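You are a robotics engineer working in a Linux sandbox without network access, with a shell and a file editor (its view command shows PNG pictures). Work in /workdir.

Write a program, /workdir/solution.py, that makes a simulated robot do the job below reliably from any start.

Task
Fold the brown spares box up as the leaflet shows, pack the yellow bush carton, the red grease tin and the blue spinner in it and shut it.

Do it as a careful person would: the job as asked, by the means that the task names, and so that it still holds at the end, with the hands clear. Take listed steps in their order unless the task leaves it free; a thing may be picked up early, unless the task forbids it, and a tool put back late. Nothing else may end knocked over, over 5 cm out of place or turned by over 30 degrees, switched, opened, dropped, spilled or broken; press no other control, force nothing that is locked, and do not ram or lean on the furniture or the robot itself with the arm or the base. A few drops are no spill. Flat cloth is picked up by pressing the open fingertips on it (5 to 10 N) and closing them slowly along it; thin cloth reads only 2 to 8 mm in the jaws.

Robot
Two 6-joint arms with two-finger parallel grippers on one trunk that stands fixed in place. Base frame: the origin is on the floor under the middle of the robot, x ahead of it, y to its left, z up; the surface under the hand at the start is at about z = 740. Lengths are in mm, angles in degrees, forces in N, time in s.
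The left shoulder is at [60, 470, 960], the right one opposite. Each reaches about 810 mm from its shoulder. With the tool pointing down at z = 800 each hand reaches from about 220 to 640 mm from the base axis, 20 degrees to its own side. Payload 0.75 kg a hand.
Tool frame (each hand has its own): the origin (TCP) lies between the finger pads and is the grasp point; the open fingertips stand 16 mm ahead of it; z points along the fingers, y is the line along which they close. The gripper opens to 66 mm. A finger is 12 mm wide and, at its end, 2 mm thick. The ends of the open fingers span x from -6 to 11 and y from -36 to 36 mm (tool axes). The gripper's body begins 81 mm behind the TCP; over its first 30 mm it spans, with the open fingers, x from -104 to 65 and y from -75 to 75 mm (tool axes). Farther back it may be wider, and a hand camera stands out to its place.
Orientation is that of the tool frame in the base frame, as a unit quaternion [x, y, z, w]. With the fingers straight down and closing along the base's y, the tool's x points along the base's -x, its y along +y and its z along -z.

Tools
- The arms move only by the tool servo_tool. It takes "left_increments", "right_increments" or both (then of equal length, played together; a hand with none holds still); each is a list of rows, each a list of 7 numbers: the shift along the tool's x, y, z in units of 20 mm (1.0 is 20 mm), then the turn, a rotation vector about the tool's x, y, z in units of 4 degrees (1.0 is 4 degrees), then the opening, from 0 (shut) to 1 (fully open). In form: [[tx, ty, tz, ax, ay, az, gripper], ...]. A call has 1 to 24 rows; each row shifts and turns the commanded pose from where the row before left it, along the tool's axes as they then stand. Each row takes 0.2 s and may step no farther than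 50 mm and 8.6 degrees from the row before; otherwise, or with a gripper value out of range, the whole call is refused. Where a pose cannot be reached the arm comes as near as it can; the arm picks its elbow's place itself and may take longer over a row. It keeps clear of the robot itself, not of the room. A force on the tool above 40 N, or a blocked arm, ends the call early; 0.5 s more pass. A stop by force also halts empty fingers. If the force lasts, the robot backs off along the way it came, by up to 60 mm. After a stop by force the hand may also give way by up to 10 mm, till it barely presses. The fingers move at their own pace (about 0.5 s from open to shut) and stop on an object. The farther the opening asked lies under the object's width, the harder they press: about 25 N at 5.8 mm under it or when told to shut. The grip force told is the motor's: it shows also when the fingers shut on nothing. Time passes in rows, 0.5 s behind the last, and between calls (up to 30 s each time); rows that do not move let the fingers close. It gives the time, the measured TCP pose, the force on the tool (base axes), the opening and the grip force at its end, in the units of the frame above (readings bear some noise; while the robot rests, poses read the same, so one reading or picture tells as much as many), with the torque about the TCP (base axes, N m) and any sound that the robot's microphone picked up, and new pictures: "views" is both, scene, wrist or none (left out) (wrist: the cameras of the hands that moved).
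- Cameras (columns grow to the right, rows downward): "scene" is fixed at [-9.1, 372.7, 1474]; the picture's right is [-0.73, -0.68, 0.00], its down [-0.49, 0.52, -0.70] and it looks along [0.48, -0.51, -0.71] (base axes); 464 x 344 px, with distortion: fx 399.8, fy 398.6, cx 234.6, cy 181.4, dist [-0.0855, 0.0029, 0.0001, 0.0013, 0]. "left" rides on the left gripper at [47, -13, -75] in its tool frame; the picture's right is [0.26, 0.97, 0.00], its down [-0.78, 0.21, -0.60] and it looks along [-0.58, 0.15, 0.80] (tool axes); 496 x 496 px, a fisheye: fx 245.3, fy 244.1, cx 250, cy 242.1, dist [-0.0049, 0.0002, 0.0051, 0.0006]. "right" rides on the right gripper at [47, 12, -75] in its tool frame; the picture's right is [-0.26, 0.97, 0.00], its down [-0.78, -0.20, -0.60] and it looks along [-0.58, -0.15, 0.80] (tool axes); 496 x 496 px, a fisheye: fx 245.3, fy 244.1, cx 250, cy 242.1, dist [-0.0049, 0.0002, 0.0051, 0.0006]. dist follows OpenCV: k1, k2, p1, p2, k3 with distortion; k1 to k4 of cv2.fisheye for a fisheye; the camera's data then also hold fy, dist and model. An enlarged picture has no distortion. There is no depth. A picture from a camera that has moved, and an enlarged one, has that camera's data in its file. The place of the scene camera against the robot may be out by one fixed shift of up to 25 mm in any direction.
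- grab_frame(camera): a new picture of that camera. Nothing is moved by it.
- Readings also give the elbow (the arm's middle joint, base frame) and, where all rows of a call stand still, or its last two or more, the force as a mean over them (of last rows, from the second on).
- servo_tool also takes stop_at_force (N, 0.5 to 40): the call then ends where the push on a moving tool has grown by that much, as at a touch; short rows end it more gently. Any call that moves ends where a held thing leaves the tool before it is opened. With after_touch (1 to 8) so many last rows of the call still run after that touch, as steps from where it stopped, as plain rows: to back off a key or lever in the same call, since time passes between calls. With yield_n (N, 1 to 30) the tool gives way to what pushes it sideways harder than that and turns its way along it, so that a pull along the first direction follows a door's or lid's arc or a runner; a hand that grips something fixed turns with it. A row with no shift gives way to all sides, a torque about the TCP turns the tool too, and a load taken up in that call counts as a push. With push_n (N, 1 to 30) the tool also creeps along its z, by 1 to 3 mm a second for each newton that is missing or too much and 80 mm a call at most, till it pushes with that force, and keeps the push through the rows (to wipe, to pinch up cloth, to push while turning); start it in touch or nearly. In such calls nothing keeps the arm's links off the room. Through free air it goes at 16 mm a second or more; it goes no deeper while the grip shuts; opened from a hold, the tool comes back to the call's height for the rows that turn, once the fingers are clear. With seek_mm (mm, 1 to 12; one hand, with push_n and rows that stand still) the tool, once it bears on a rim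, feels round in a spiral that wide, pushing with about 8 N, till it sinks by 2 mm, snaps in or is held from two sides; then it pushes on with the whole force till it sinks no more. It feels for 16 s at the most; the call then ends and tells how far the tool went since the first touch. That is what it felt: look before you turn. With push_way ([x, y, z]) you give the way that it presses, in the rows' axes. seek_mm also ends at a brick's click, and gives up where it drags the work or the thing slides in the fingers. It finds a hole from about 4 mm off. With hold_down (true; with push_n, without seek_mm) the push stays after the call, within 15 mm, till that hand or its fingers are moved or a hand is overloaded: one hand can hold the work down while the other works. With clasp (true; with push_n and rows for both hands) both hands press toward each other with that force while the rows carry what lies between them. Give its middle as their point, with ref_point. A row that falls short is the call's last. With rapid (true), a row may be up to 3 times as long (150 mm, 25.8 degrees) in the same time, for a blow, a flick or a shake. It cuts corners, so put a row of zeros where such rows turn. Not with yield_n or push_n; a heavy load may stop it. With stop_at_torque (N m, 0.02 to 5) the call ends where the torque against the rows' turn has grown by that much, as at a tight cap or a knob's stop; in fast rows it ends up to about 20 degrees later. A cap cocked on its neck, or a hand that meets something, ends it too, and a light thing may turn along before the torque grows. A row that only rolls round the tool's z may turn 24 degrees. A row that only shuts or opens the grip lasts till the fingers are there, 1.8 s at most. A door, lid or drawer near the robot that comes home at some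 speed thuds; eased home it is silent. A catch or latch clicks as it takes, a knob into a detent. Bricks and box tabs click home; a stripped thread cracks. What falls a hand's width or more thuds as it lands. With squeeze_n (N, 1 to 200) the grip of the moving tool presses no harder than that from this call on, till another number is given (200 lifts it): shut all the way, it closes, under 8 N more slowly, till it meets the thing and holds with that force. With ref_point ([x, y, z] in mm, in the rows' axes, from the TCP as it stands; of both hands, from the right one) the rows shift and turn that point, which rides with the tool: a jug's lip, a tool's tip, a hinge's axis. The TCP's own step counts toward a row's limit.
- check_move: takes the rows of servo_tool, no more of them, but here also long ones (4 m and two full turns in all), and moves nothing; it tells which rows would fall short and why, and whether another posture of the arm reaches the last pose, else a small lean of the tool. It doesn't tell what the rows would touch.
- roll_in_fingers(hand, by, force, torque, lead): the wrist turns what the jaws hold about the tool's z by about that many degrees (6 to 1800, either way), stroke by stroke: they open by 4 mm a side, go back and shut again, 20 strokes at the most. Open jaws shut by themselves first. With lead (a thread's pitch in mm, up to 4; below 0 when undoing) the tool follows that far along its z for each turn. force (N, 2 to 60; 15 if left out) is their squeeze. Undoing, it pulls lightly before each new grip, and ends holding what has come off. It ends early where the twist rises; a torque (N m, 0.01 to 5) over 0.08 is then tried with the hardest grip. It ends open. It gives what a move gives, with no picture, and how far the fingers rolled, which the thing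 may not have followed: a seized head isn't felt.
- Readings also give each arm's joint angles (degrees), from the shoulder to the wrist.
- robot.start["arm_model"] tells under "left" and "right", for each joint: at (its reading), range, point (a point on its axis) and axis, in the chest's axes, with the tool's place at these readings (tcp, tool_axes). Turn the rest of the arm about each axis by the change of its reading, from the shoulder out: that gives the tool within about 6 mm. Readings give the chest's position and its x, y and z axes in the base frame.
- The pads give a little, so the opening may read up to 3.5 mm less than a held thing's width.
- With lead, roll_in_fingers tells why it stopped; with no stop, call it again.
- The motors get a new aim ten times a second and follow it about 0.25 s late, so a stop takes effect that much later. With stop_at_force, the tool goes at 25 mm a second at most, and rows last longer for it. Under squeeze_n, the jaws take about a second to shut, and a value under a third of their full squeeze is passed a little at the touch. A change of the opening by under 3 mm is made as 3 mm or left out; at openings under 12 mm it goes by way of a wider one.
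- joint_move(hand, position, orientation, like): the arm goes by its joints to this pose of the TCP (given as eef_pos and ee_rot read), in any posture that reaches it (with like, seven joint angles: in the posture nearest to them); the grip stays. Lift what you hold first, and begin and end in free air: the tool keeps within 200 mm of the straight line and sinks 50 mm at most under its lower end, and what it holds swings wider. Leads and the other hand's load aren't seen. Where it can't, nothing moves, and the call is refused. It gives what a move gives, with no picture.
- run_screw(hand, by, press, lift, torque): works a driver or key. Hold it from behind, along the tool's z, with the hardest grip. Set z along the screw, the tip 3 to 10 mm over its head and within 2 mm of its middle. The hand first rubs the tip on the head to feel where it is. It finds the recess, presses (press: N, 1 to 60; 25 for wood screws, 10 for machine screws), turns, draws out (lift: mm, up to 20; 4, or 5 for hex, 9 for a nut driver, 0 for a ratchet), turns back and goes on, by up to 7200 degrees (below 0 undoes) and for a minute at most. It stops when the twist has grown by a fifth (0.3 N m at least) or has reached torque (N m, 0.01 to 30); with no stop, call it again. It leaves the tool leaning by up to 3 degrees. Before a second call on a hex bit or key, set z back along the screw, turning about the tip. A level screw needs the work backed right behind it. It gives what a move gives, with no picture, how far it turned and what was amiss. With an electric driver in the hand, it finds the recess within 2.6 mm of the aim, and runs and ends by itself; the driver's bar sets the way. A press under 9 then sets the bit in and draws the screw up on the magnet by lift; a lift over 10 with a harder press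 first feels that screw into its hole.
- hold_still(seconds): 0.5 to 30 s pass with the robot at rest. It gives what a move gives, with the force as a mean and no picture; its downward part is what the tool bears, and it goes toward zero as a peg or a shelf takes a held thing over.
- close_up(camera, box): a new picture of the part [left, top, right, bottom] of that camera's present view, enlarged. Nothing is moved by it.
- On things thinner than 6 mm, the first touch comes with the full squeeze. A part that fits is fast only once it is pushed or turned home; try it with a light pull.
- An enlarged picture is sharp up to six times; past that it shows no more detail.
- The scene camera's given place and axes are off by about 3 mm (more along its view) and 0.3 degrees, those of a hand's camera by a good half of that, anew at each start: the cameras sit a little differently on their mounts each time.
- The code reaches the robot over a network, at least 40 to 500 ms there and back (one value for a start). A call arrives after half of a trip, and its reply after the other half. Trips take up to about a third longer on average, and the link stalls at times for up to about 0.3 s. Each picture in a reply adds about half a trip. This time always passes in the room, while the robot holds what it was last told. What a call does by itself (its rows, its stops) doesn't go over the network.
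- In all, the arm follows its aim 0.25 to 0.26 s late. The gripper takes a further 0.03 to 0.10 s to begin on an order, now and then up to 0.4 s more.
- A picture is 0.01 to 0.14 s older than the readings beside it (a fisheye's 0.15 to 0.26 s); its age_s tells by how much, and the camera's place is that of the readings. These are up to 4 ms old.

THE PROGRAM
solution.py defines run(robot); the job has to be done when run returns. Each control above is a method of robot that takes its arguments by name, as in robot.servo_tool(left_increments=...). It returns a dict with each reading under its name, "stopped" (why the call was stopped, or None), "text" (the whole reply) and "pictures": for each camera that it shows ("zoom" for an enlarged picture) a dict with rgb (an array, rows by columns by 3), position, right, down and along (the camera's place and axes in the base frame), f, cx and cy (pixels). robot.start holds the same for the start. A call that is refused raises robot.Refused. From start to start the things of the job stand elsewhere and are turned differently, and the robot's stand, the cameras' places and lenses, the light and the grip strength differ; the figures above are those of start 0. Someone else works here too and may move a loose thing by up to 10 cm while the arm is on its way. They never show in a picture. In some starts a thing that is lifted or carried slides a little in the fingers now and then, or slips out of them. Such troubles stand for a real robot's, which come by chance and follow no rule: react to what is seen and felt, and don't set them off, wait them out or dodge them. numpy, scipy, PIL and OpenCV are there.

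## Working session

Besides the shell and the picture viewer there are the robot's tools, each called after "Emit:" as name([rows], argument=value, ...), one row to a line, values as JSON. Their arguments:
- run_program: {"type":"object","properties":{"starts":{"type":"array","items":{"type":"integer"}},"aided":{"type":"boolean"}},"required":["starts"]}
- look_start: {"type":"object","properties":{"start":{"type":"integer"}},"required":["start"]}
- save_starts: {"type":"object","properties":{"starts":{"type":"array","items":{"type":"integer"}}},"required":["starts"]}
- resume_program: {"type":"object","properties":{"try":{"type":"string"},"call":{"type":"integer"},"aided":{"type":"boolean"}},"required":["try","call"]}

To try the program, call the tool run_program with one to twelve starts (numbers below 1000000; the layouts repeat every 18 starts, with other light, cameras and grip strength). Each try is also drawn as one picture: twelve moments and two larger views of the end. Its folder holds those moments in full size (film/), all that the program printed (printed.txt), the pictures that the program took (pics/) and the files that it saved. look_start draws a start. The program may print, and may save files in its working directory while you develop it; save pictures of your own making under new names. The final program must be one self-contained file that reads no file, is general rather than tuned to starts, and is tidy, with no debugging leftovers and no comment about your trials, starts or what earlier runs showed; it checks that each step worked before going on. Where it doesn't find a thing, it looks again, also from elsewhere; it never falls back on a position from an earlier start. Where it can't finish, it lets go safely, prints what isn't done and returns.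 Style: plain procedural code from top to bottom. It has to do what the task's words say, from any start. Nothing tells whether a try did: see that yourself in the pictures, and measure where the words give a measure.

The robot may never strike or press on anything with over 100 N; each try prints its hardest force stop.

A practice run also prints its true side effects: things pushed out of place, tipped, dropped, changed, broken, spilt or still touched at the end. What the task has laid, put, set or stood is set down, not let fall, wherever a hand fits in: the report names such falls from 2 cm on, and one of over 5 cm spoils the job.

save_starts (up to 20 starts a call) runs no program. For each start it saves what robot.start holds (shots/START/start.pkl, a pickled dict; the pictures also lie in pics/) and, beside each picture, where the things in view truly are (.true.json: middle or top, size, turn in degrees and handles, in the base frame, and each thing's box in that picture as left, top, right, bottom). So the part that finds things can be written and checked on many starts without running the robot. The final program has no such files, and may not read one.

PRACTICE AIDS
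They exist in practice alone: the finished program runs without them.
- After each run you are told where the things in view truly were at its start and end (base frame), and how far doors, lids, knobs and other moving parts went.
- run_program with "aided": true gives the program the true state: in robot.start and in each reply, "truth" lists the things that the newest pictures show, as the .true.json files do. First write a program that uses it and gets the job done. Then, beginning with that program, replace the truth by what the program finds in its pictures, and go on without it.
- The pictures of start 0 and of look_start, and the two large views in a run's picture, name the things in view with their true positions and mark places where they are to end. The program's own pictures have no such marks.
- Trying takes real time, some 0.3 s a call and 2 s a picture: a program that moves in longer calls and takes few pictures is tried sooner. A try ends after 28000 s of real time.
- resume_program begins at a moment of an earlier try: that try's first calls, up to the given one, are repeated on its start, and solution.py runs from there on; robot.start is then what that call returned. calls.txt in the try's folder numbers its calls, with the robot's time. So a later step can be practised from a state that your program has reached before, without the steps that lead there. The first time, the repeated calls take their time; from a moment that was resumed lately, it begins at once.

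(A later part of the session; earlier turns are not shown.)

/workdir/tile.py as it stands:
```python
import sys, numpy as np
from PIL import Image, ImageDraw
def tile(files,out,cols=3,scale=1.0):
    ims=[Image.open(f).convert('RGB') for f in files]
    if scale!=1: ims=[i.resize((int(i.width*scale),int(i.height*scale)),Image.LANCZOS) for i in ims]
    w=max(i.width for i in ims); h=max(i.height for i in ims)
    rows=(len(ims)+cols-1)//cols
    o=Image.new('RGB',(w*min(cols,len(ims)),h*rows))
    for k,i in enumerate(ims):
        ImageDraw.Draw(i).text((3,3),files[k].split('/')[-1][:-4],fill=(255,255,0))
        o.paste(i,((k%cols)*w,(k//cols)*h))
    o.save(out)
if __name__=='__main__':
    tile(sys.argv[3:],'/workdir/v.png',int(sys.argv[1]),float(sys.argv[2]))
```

```bash
cd /workdir; cat fold.py; ls runs | tail -30; ls runs/084*/ runs/084*/film; cat runs/084*/log.txt | cut -c1-220; ls runs/080_start5 runs/080_start5/pics
```

```text
from mot import *
sin=lambda a:np.sin(np.radians(a)); cos=lambda a:np.cos(np.radians(a))
def across(out,spin,pitch):
    if abs(out[0])>.5: out=X
    """hand down, fingers closing along out; pitch leans it about that line"""
    return WR(rot(out,pitch)@rot(Z,spin)@DOWN)
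def crack(h,root,out,r,d,spin,pitch=0,lean=45,sq=16,Fz=22,name='',dwell=0):
    R0=across(out,spin,pitch); root=W(*root,0); out=WR(np.array(out,float)); ax=np.cross(out,Z); dz=abs(R0[2,0])*5
    inner=root-out*d+Z*(1.5+dz)
    def at(l,g,p): return p+rot(ax,l)@out*g/2,rot(ax,l)@R0
    g=min(r+d+4.5,66); c,R=at(-2.1,g,inner)
    to(h,c+Z*60,R,g); fine(h,c+Z*4,R,n=4); to(h,c,R,F=-Fz*Z,step=1.5); sg(h,'down')
    g1=r+d-.5; p=tip(h)[0]; to(h,p-out*(g-g1)/2,R,0,squeeze_n=sq,rest=3); sg(h,'pinch')
    g1=gap(h); inner=tip(h)[0]-rot(ax,-2)@out*g1/2; d=g1-r+.5
    for L in(np.arange(2,25,4),np.linspace(28,lean,4)):
        along(h,[(*at(l,d*cos(l)+np.sqrt(r*r-(d*sin(l+2))**2)-.5,inner),0) for l in L],rest=0); sg(h,'lean')
    if dwell: call('hold_still',seconds=dwell)
    p,R=tip(h); y=rot(ax,lean)@out; g=min(gap(h)+8,66)
    to(h,p+y*4+Z*2,R,g,F=0*Z); along(h,[(p+y*4-R[:,2]*25+Z*10,R),(p+Z*70,rot(ax,lean/2)@R0)]); sg(h,'off')
def hook(h,root,out,r,a0,a1,spin,pitch=0,dwell=20,lean=-8,g=36):
    R0=across(out,spin,pitch); root=W(*root,0); out=WR(np.array(out,float)); ax=np.cross(out,Z); R=rot(ax,lean)@R0; y=rot(ax,lean)@out
    deep=min(12,r*sin(a0)-3); up=rot(ax,lean-5)@Z
    def at(a):
        e=rot(ax,a)@out; n=rot(ax,a)@Z
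        pad=root+e*r-n*1.5-up*deep if a<90+lean-5 else root+e*(r-deep)-n*(1.5+abs(R[2,0])*5*max(0,-cos(a)))
        return pad-y*g/2,R,g
    c=at(a0)[0]; to(h,c+out*6+Z*50,R,g); fine(h,c+out*5,R,tol=1.2); sg(h,'beside')
    for A in(np.linspace(a0,70,8),np.linspace(76,115,6),np.linspace(120,a1,6)):
        along(h,[(*at(a),rot(ax,a)@Z*3.5+rot(ax,a)@out*(-2 if a<60 else 0)) for a in A]); sg(h,'fold')
    to(h,*at(a1)); sg(h,'fold')
    call('hold_still',seconds=dwell); sg(h,'held')
    along(h,[(*at(a),0*Z) for a in np.linspace(a1,70,8)]+[(at(70)[0]+Z*45,)]); sg(h,'off')
058_start11
059_start11
060_start11
061_start11
062_start11
063_start11
064_start11
065_start11
066_start11
067_start11
068_start11
069_start11
070_start11
071_start11
072_start11
073_start11
074_start11
075_start11
076_start11
077_start11
078_start11
079_start11
080_start12
080_start16
080_start5
080_start8
081_start11
082_start11
083_start11
084_start11
runs/084_start11/:
calls.txt
film
film.png
log.txt
pics
printed.txt
solution.py
state_426.pkl
state_431.pkl
state_439.pkl
trace.pkl

runs/084_start11/film:
00_862s.png
01_862s.png
02_909s.png
03_909s.png
04_958s.png
05_958s.png
06_1009s.png
07_1009s.png
08_1064s.png
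09_1064s.png
10_1065s.png
11_1065s.png
38.23644538301736
423 sync r [   1.4 -321.9  126.7] err [ 1.4 -0.3  2.2] [-0.8 -0.5  0.3] F [ 2. -0.  3.] g 29.9 0.1 | box[-0. -0.  0.] y3 t0 fw=90 in=96 eFB=89 wF=91 sF=91 tk=78 eNB=88 eNF=90 wN=93 sN=90 top=83
425 behind r [  -0.2 -239.8  103.6] err [-0.2  1.9 -0.8] [-0.4  0.   0.3] F [ 7. -0. -9.] g 0.0 19.7 | box[-0. -0.  0.] y3 t0 bk=38 fw=90 in=96 wF=91 sF=91 tk=78 eNF=90 wN=93 sN=90 top=83
426 up r [ -1.7 -93.4 185.7] err [-1.7  1.6 -0.6] [ 0.  -0.1  0.4] F [-8. -5.  1.] g 0.0 20.0 | box[-0. -0.  0.] y3 t0 bk=84 fw=90 in=96 eFB=89 wF=91 sF=91 lid=6 tk=78 eNF=90 wN=93 sN=90 top=83
== mark 426 
427 over r [ -1.  -27.8 172.4] err [-1.   1.3 -1.4] [ 0.  -0.1  0.1] F [-8. -9.  1.] g 0.0 20.2 | box[ 1. -0.  0.] y3 t0 bk=90 fw=90 in=96 eFB=90 wF=91 sF=91 lid=26 tk=78 eNF=90 wN=93 sN=90 top=83
428 over r [ -0.6  -8.7 161.2] err [-0.6  0.1 -0.7] [-0.1 -0.1  0.1] F [-8. -9.  2.] g 0.0 20.2 | box[ 1. -0.  0.] y3 t0 bk=90 fw=90 in=96 eFB=90 wF=91 sF=91 lid=36 tk=78 eNF=90 wN=93 sN=90 top=83
429 over r [ -0.5   4.9 150. ] err [-0.5 -1.   0. ] [-0.1  0.   0. ] F [-8. -9.  2.] g 0.0 20.2 | box[ 1. -0.  0.] y3 t0 bk=90 fw=90 in=96 eFB=90 wF=91 sF=91 lid=43 tk=78 eNF=90 wN=93 sN=90 top=83
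430 over r [ -0.8  18.5 135.2] err [-0.8 -0.2 -1. ] [ 0.  -0.1  0.2] F [-9. -9.  3.] g 0.0 20.2 | box[ 1. -0.  0.] y3 t0 bk=90 fw=90 in=96 eFB=90 wF=91 sF=91 lid=52 tk=78 eNF=90 wN=93 sN=90 top=83
== mark 431 
433 aside l [  2.2 105.8  80.9] err [ 2.2 -2.2 -1.1] [-0.4 -0.7  0.1] F [ 1. -1.  4.] g 0.0 20.3 | box[ 1. -0.  1.] y3 t0 bk=90 fw=90 in=96 eFB=90 wF=91 sF=91 lid=52 tk=78 eNF=90 wN=93 sN=90 top=83
434 over r [-1.2 38.5 98.6] err [-1.2 -1.1 -0.9] [-0.3 -0.1  0.2] F [-10. -11.   1.] g 0.0 19.4 | box[1. 1. 0.] y2 t0 bk=90 fw=90 in=96 eFB=90 wF=91 sF=91 lid=70 tk=78 eNF=90 wN=93 sN=90 top=83
435 tuck l [ 4.9 68.8 78.4] err [ 4.9 -1.2 -1.6] [-0.6 -0.7  0.6] F [-8.  6.  4.] g 0.0 20.1 | box[1. 1. 0.] y2 t0 bk=86 fw=90 in=96 eFB=90 wF=91 sF=91 lid=75 tk=103 eNF=90 wN=93 sN=90 top=83
437 enter r [-0.6 43.3 77.4] err [-0.6 -1.8 -4.1] [-0.5  0.1  0. ] F [-6. -8.  3.] g 0.0 20.1 | box[ 0. -2.  0.] y3 t0 bk=87 fw=90 in=96 eFB=90 wF=91 sF=91 lid=84 tk=95 eNF=90 wN=93 sN=90 top=83
437  l [ 4.  71.9 60.8] err [ 4.  -2.1 -1.2] [-0.6 -0.6  0.4] F [1. 0. 4.] g 0.0 20.4 | box[ 0. -2.  0.] y3 t0 bk=87 fw=90 in=96 eFB=90 wF=91 sF=91 lid=84 tk=95 eNF=90 wN=93 sN=90 top=83
438 away l [  1.  127.3  88.2] err [ 1.  -2.7 -1.8] [-0.6 -0.5  0.3] F [ 8. -4. -9.] g 0.0 20.6 | box[ 0. -2.  0.] y3 t0 bk=87 fw=90 in=96 eFB=90 wF=91 sF=91 lid=84 tk=92 eNF=90 wN=93 sN=90 top=83
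== mark 439 
440 over r [-0.8 45.6 64.8] err [-0.8 -1.9 -2.8] [-0.6  0.1 -0. ] F [ -9. -11.   3.] g 0.0 19.6 | box[ 0. -2.  0.] y3 t0 bk=87 fw=90 in=96 eFB=90 wF=91 sF=91 lid=88 tk=90 eNF=90 wN=93 sN=90 top=83
441 over r [-0.9 46.4 50.2] err [-0.9 -2.1 -3.3] [-0.3 -0.  -0.1] F [-10. -11.   4.] g 0.0 19.3 | box[ 0. -2.  0.] y3 t0 bk=88 fw=90 in=96 eFB=90 wF=91 sF=91 lid=94 tk=86 eNF=90 wN=93 sN=90 top=83
442 press8 r [-1.2 46.1 48.4] err [-0.2 -0.3 -1.8] [-0.1  0.1 -0.1] F [8. 9. 6.] g 0.0 19.4 | box[ 0. -2.  0.] y3 t0 bk=88 fw=90 in=96 eFB=90 wF=91 sF=91 lid=95 tk=85 eNF=90 wN=93 sN=90 top=83
443 press16 r [-1.5 45.7 47.9] err [-0.4 -0.4 -0.5] [ 0.1  0.1 -0.1] F [10. 14. 10.] g 0.0 19.6 | box[-1. -3.  0.] y3 t0 bk=88 fw=90 in=96 eFB=90 wF=91 sF=91 lid=95 tk=85 eNF=90 wN=93 sN=90 top=83
444 press24 r [-1.8 45.1 47.7] err [-0.2 -0.5 -0.2] [-0.1  0.1  0. ] F [ 9. 13. 18.] g 0.0 19.9 | box[-1. -3.  0.] y3 t0 bk=88 fw=90 in=96 eFB=90 wF=91 sF=91 lid=95 tk=85 eNF=90 wN=93 sN=90 top=83
446 lifted r [-0.7 45.7 79.3] err [1.1 0.4 0.9] [-0.4  0.1 -0.1] F [ 2.  2. -8.] g 0.0 20.2 | box[-1. -3.  0.] y3 t0 bk=88 fw=90 in=96 eFB=90 wF=91 sF=91 lid=94 tk=85 eNF=90 wN=92 sN=90 top=83
447 off r [   0.6 -101.4  229.1] err [ 0.6 -1.4 -0.9] [-0.3  0.1  0.1] F [11.  8. -0.] g 0.0 20.0 | box[-1. -3.  0.] y3 t0 bk=88 fw=90 in=96 eFB=90 wF=91 sF=91 lid=94 tk=85 eNF=90 wN=92 sN=90 top=83
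448  r [  -0.7 -102.4  229.5] err [-0.7 -2.4 -0.5] [-0.3  0.1  0.1] F [ 8.  6. -1.] g 0.0 19.5 | box[-1. -3.  0.] y3 t0 bk=88 fw=90 in=96 eFB=90 wF=91 sF=91 lid=94 tk=85 eNF=90 wN=92 sN=90 top=83
runs/080_start5:
calls.txt
film
film.png
log.txt
pics
printed.txt
solution.py
state_113.pkl
state_126.pkl
state_25.pkl
state_79.pkl
trace.pkl

runs/080_start5/pics:
000_left.json
000_left.png
000_right.json
000_right.png
000_scene.json
000_scene.png
006_right.json
006_right.png
008_right.json
008_right.png
011_right.json
011_right.png
013_right.json
013_right.png
016_right.json
016_right.png
020_left.json
020_left.png
022_left.json
022_left.png
025_left.json
025_left.png
027_left.json
027_left.png
030_left.json
030_left.png
032_scene.json
032_scene.png
071_scene.json
071_scene.png
```

View /workdir/start0/pics/000_scene.png

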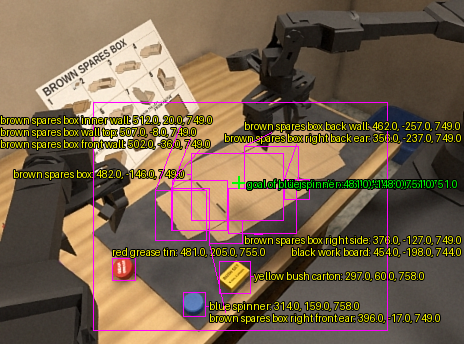

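View /workdir/runs/084_start11/film.png

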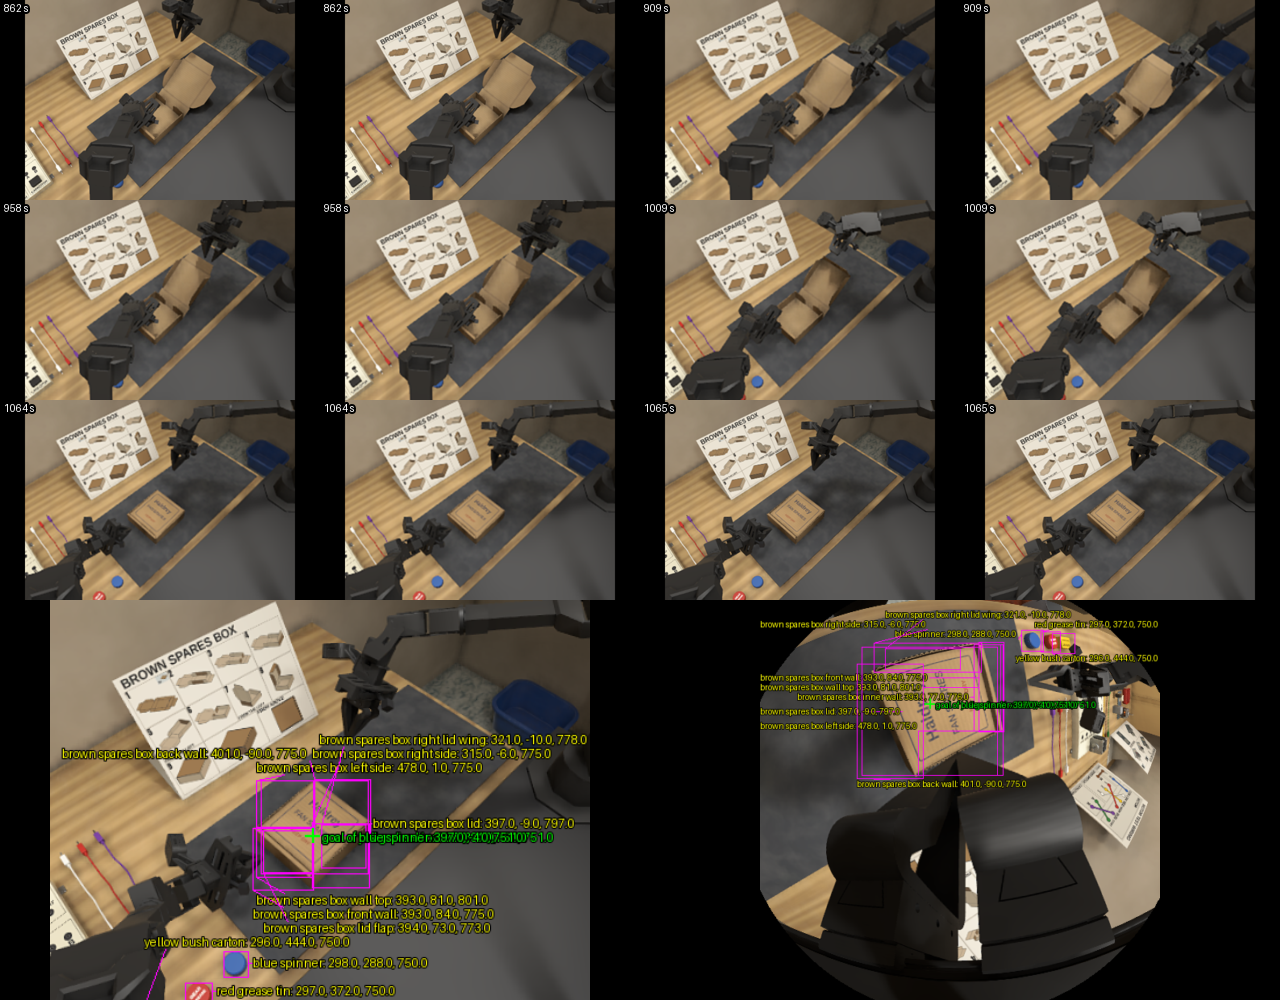

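```bash
cd /workdir; python3 tile.py 4 0.7 runs/080_start5/pics/000_{left,right}.png runs/080_start5/pics/0{06,08,11,13,16}_right.png runs/080_start5/pics/0{20,22,25,27,30}_left.png; cat runs/080_start5/log.txt | head -60 | cut -c1-170; cat shots/0/pics/000_left.true.json | head -c 1500
```

```text
right [ 0.5 -0.1  0.3 -1.3 -1.1  1.9 -1.4 -1.   0.  -0.3 -0.5  0.3 -0.6  1.6  0.6] rms 0.4345069674758879
left [ 0.3 -1.1  1.3 -2.3 -3.  -0.6  3.1  1.8 -1.4 -0.6 -1.7 -0.1 -2.3  0.2 -1.5] rms 0.7963412810744719
== mark 25 cal
30 grip l [-26.7 232.1   1. ] err [-2.7  1.1 -2.5] [ 0.3  0.3 -0.1] F [-2.  2.  3.] g 35.4 6.5 | box[0. 0. 0.] y-1 t0 
31 over l [-112.1  596.     7.1] err [-1.   0.8  0.6] [0.2 0.1 0.1] F [ 2. -0.  4.] g 35.4 6.2 | box[0. 0. 0.] y-1 t0 
41 grip l [120.1 214.1   2.5] err [-0.4  1.8 -1. ] [0.1 0.1 0.1] F [ 5. -2.  5.] g 42.1 7.4 | box[0. 0. 0.] y-1 t0 
42 over l [-108.   515.6    5.8] err [ 1.3  0.4 -0.7] [ 0.3 -0.3 -0.2] F [-1.  0.  4.] g 42.1 7.2 | box[0. 0. 0.] y-1 t0 
51 grip l [-34.5 349.7   2.4] err [-0.9  1.8 -0.1] [ 0.3  0.4 -0. ] F [ 1. -0.  3.] g 41.1 5.7 | box[0. 0. 0.] y-1 t0 
52 over l [-107.8  436.1    7. ] err [-0.3  0.9  0.5] [ 0.   0.1 -0.4] F [ 2. -1.  4.] g 41.1 5.4 | box[0. 0. 0.] y-1 t0 
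box [ 397.7 -147.4  749.5] -1.1093221286313275
   push (-0-343j) (12+139j) expect (399-8j) 0.7500023910662239
63 down r [   2.1 -312.7    3.7] err [2.1 0.4 1.2] [ 0.  -0.5 -0.5] F [ 4. -0.  2.] g 66.0 0.0 | box[0. 0. 0.] y-1 t0 
64   pushed r [  -0.5 -288.2    2. ] err [-2.2 -1.3 -0.5] [-0.2  0.3 -0.1] F [-9. -1.  4.] g 66.0 0.1 | box[-0. 21.  0.] y-1 t0 
65   pushed r [   1.7 -264.3    2.7] err [-1.5 -0.7  0.2] [-0.2  0.4 -0.1] F [-6. -2.  1.] g 66.0 0.1 | box[ 1. 45.  0.] y-1 t0 
66   pushed r [   4.2 -240.7    3.3] err [-0.7 -0.4  0.8] [ 0.3  0.1 -0.7] F [-9. -2.  2.] g 66.0 0.1 | box[ 2. 68.  1.] y-1 t0 
67   pushed r [   4.4 -218.8    2.9] err [-2.1 -1.8  0.4] [ 0.2  0.4 -0.1] F [-8. -3.  4.] g 66.0 0.1 | box[ 2. 90.  1.] y-1 t0 
68   pushed r [   5.1 -196.6    2. ] err [-3.  -2.9 -0.5] [-0.4  0.3 -0.1] F [-7. -4.  5.] g 66.0 0.0 | box[  2. 112.   0.] y-1 t0 
69   pushed r [   7.2 -171.7    2.3] err [-2.6 -1.2 -0.2] [-0.1  0.6 -0.3] F [-2. -2.  1.] g 66.0 0.1 | box[  3. 137.   1.] y-1 t0 
box [403.3  -9.8 749.5] -1.0728814190875517
   push (132.3-70j) (-13+6j) expect (389-6j) 0.07393686765676775
76 down r [102.5 -70.1   4.9] err [ 0.  -0.1  0.6] [-0.2  0.1  0. ] F [21. 13. -6.] g 66.0 0.0 | box[-0. -0.  1.] y-1 t0 
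77   pushed r [ 87.3 -64.7   6.3] err [ 0.6 -0.3  1.9] [ 0.1 -0.  -0. ] F [19. 12. -6.] g 66.0 0.2 | box[-13.   3.   1.] y-1 t0 
box [389.8  -7.2 749.5] -1.574686401324366
== mark 79 square
83 hold l [45.1 50.   3.5] err [ 0.1  0.3 -0. ] [-0.1 -0.2  0.1] F [ 9. -7. 23.] g 0.0 22.3 | box[-0.  0.  0.] y-1 t0 
87 down r [-103.4  -46.4    3.2] err [ 0.1 -1.4  1.9] [-0.3 -0.1  1.4] F [ 5.  7. 18.] g 66.0 0.3 | box[0. 0. 0.] y-1 t0 
   outer tip low by 2.075754871372066
88 pinch r [-101.2  -47.8    3.2] err [-0.1 -2.2 -0.1] [-0.4 -0.   1.6] F [ 0.  5. 16.] g 59.8 8.4 | box[0. 0. 0.] y-1 t0 
89 lean r [-98.1 -51.9   5.1] err [ 3.1 -4.9 -0.1] [-0.2  0.1  0.1] F [-1.  2. 16.] g 47.3 0.8 | box[0. 0. 0.] y-1 t0 sN=1
90 off r [-102.6  -48.4   66. ] err [-1.4 -1.3  0.8] [-0.2  0.1 -0.1] F [ 0.  0. -7.] g 65.8 0.0 | box[0. 0. 0.] y-1 t0 sN=1
97 down r [-104.5  -46.7    3.2] err [-1.  -1.7  2. ] [-0.3 -0.1  1.4] F [ 4.  7. 20.] g 66.0 0.4 | box[-1.  0.  0.] y-1 t0 sN=1
   outer tip low by 2.1131617519859773
98 pinch r [-101.8  -47.9    2.9] err [ 0.3 -2.  -0.5] [-0.4 -0.1  1.5] F [ 0.  5. 17.] g 59.5 7.8 | box[-1.  0.  0.] y-1 t0 sN=1
99 lean r [-102.8  -49.1    5. ] err [-0.9 -1.9  0.1] [-0.1 -0.   1.1] F [-4.  0. 17.] g 58.0 8.4 | box[-1.  0.  0.] y-1 t0 sN=5
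100 lean r [-102.2  -49.2    7. ] err [-0.6 -2.   0. ] [ 0.1 -0.4  1.1] F [-4.  1. 15.] g 58.0 8.7 | box[-1.  0.  0.] y-1 t0 sN=10
101 lean r [-101.6  -48.9    9.1] err [-0.3 -1.7  0.1] [ 0.2 -0.6  1. ] F [-6. -2. 15.] g 57.7 9.0 | box[-1.  0.  0.] y-1 t0 sN=14
102 lean r [-101.2  -48.7   10.8] err [-0.4 -1.6 -0.2] [ 0.4 -0.6  0.8] F [-8. -5. 19.] g 57.2 8.3 | box[-1.  0.  0.] y-1 t0 sN=18
103 lean r [-100.2  -49.    12.8] err [-0.1 -1.8 -0.2] [ 0.2 -0.9  0.7] F [-9. -6. 19.] g 56.9 9.0 | box[-1.  0.  0.] y-1 t0 sN=22
104 lean r [-99.3 -48.5  14.7] err [-0.  -1.3 -0.2] [ 0.3 -0.8  0.5] F [-5. -1. 18.] g 56.4 8.0 | box[-1.  0.  0.] y-1 t0 sN=27
105 lean r [-98.7 -48.3  16.5] err [-0.3 -1.1 -0.2] [ 0.3 -1.   0.4] F [-9. -7. 20.] g 55.6 7.7 | box[-1.  0.  0.] y-1 t0 sN=31
106 lean r [-91.2 -48.1  14.1] err [ 6.1 -1.  -4.3] [ 0.2 -1.2 -1.4] F [-3. -1. 12.] g 37.4 0.1 | box[-1.  0.  0.] y-1 t0 sN=11
107 off r [-97.7 -46.9  81.1] err [-0.5  0.3  2.7] [0.1 0.1 0.2] F [ 8. 12. -4.] g 66.0 0.0 | box[-1.  0.  0.] y-1 t0 sN=11
   !! hands 98 low 87 platform-x 193
110 beside r [-102.7  -46.     6.7] err [-2.1 -1.   0. ] [-0.   0.2  0.2] F [-6. -9.  3.] g 60.3 0.1 | box[-0.  0.  0.] y-1 t0 sN=11
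112 fold r [-33.6 -43.4  46.2] err [-2.8  1.6  1.9] [0.5 0.  0.3] F [-10.  -9.   4.] g 60.6 1.1 | box[1. 0. 0.] y-1 t0 sN=114
113 off r [-70.7 -44.3  93.4] err [-1.5  0.7  2.4] [-0.2  0.2 -0.1] F [-0. -0. -8.] g 60.3 0.0 | box[1. 0. 0.] y-1 t0 sN=58
== mark 113 
119 beside r [-79.9 -44.4  33.7] err [-1.   0.6  1.2] [ 0.3  0.2 -0.1] F [ -7. -10.   2.] g 60.3 0.0 | box[0. 0. 0.] y-1 t0 sN=58
120 fold r [-21.7 -44.2  27.9] err [-2.3  0.8  3. ] [0.1 0.1 0.7] F [-12. -13.  10.] g 61.1 2.0 | box[0. 0. 0.] y-1 t0 eNB=-10 eNF=-10 sN=140
121 fold r [-20.7 -44.1  26.9] err [-1.4  0.9  2. ] [0.1 0.1 0.3] F [-12. -12.  12.] g 61.1 2.3 | box[0. 0. 0.] y-1 t0 eNB=-16 eNF=-16 sN=142
122 held r [-19.6 -43.7  25.9] err [-0.2  1.3  1. ] [0.1 0.1 0.5] F [-11. -11.  10.] g 61.1 2.5 | box[0. 0. 0.] y-1 t0 eNB=-23 eNF=-23 sN=144
123 off r [-68.4 -45.3  84.9] err [ 0.8 -0.3  2.3] [-0.2 -0.2  0.2] F [ 0. -1. -8.] g 60.3 0.0 | box[0. 0. 0.] y-1 t0 eNB=-10 eNF=-10 sN=86
rest 86.0
== mark 126 
{"time_s": 0.0, "things": [{"name": "brown spares box", "centre": [482.0, -146.0, 749.0], "size": [163.0, 173.0, 3.0], "yaw": 170.0, "tilt": 0, "foot_top_z": [748.0, 751.0], "box": [-29, 77, 67, 209]}, {"name": "yellow bush carton", "centre": [297.0, 60.0, 758.0], "size": [56.0, 36.0, 20.0], "yaw": -88.0, "tilt": 0, "foot_top_z": [748.0, 768.0], "box": [58, 5, 135, 66]}, {"name": "brown spares box inside", "top": [481.0, -148.0, 751.0], "size": [136.0, 136.0], "yaw": 170.0}, {"name": "red grease tin", "centre": [481.0, 205.0, 755.0], "size": [44.0, 44.0, 20.0], "yaw": -33.0, "tilt": 15, "foot_top_z": [737.0, 773.0], "box": [172, 152, 206, 188]}, {"name": "blue spinner", "centre": [314.0, 159.0, 758.0], "size": [42.0, 42.0, 20.0], "yaw": -101.0, "tilt": 0, "foot_top_z": [748.0, 768.0], "box": [144, 23, 191, 65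]}, {"name": "brown spares box right side", "centre": [376.0, -127.0, 749.0], "moves": "turns", "axis": [0.18, 0.98, 0.0], "pivot": [401.0, -132.0, 749.0], "now": -0.0, "shut_open": [90.0, 0.0], "box": [-19, 52, 63, 147]}, {"name": "purple plug", "centre": [543.0, 291.0, 746.0], "size": [12.0, 12.0, 50.0], "yaw": 90.0, "tilt": 90, "foot_top_z": [740.0, 752.0], "box": [237, 199, 247, 228]}, {"name": "brown spares box right front ear", "centre": [396.0, -17.0, 749.0], "handles": [[405.0, 5.0, 749.0]], "moves": "turns", "axis": [0.98, -0.18, 0.0], "pivot": [390.0, -45.0, 749.0], "now": -0.0, "shut_open": [90.0, 0.0], "box": [28, 75, 82, 137]}, {"name": "red plug", "centre": 
```

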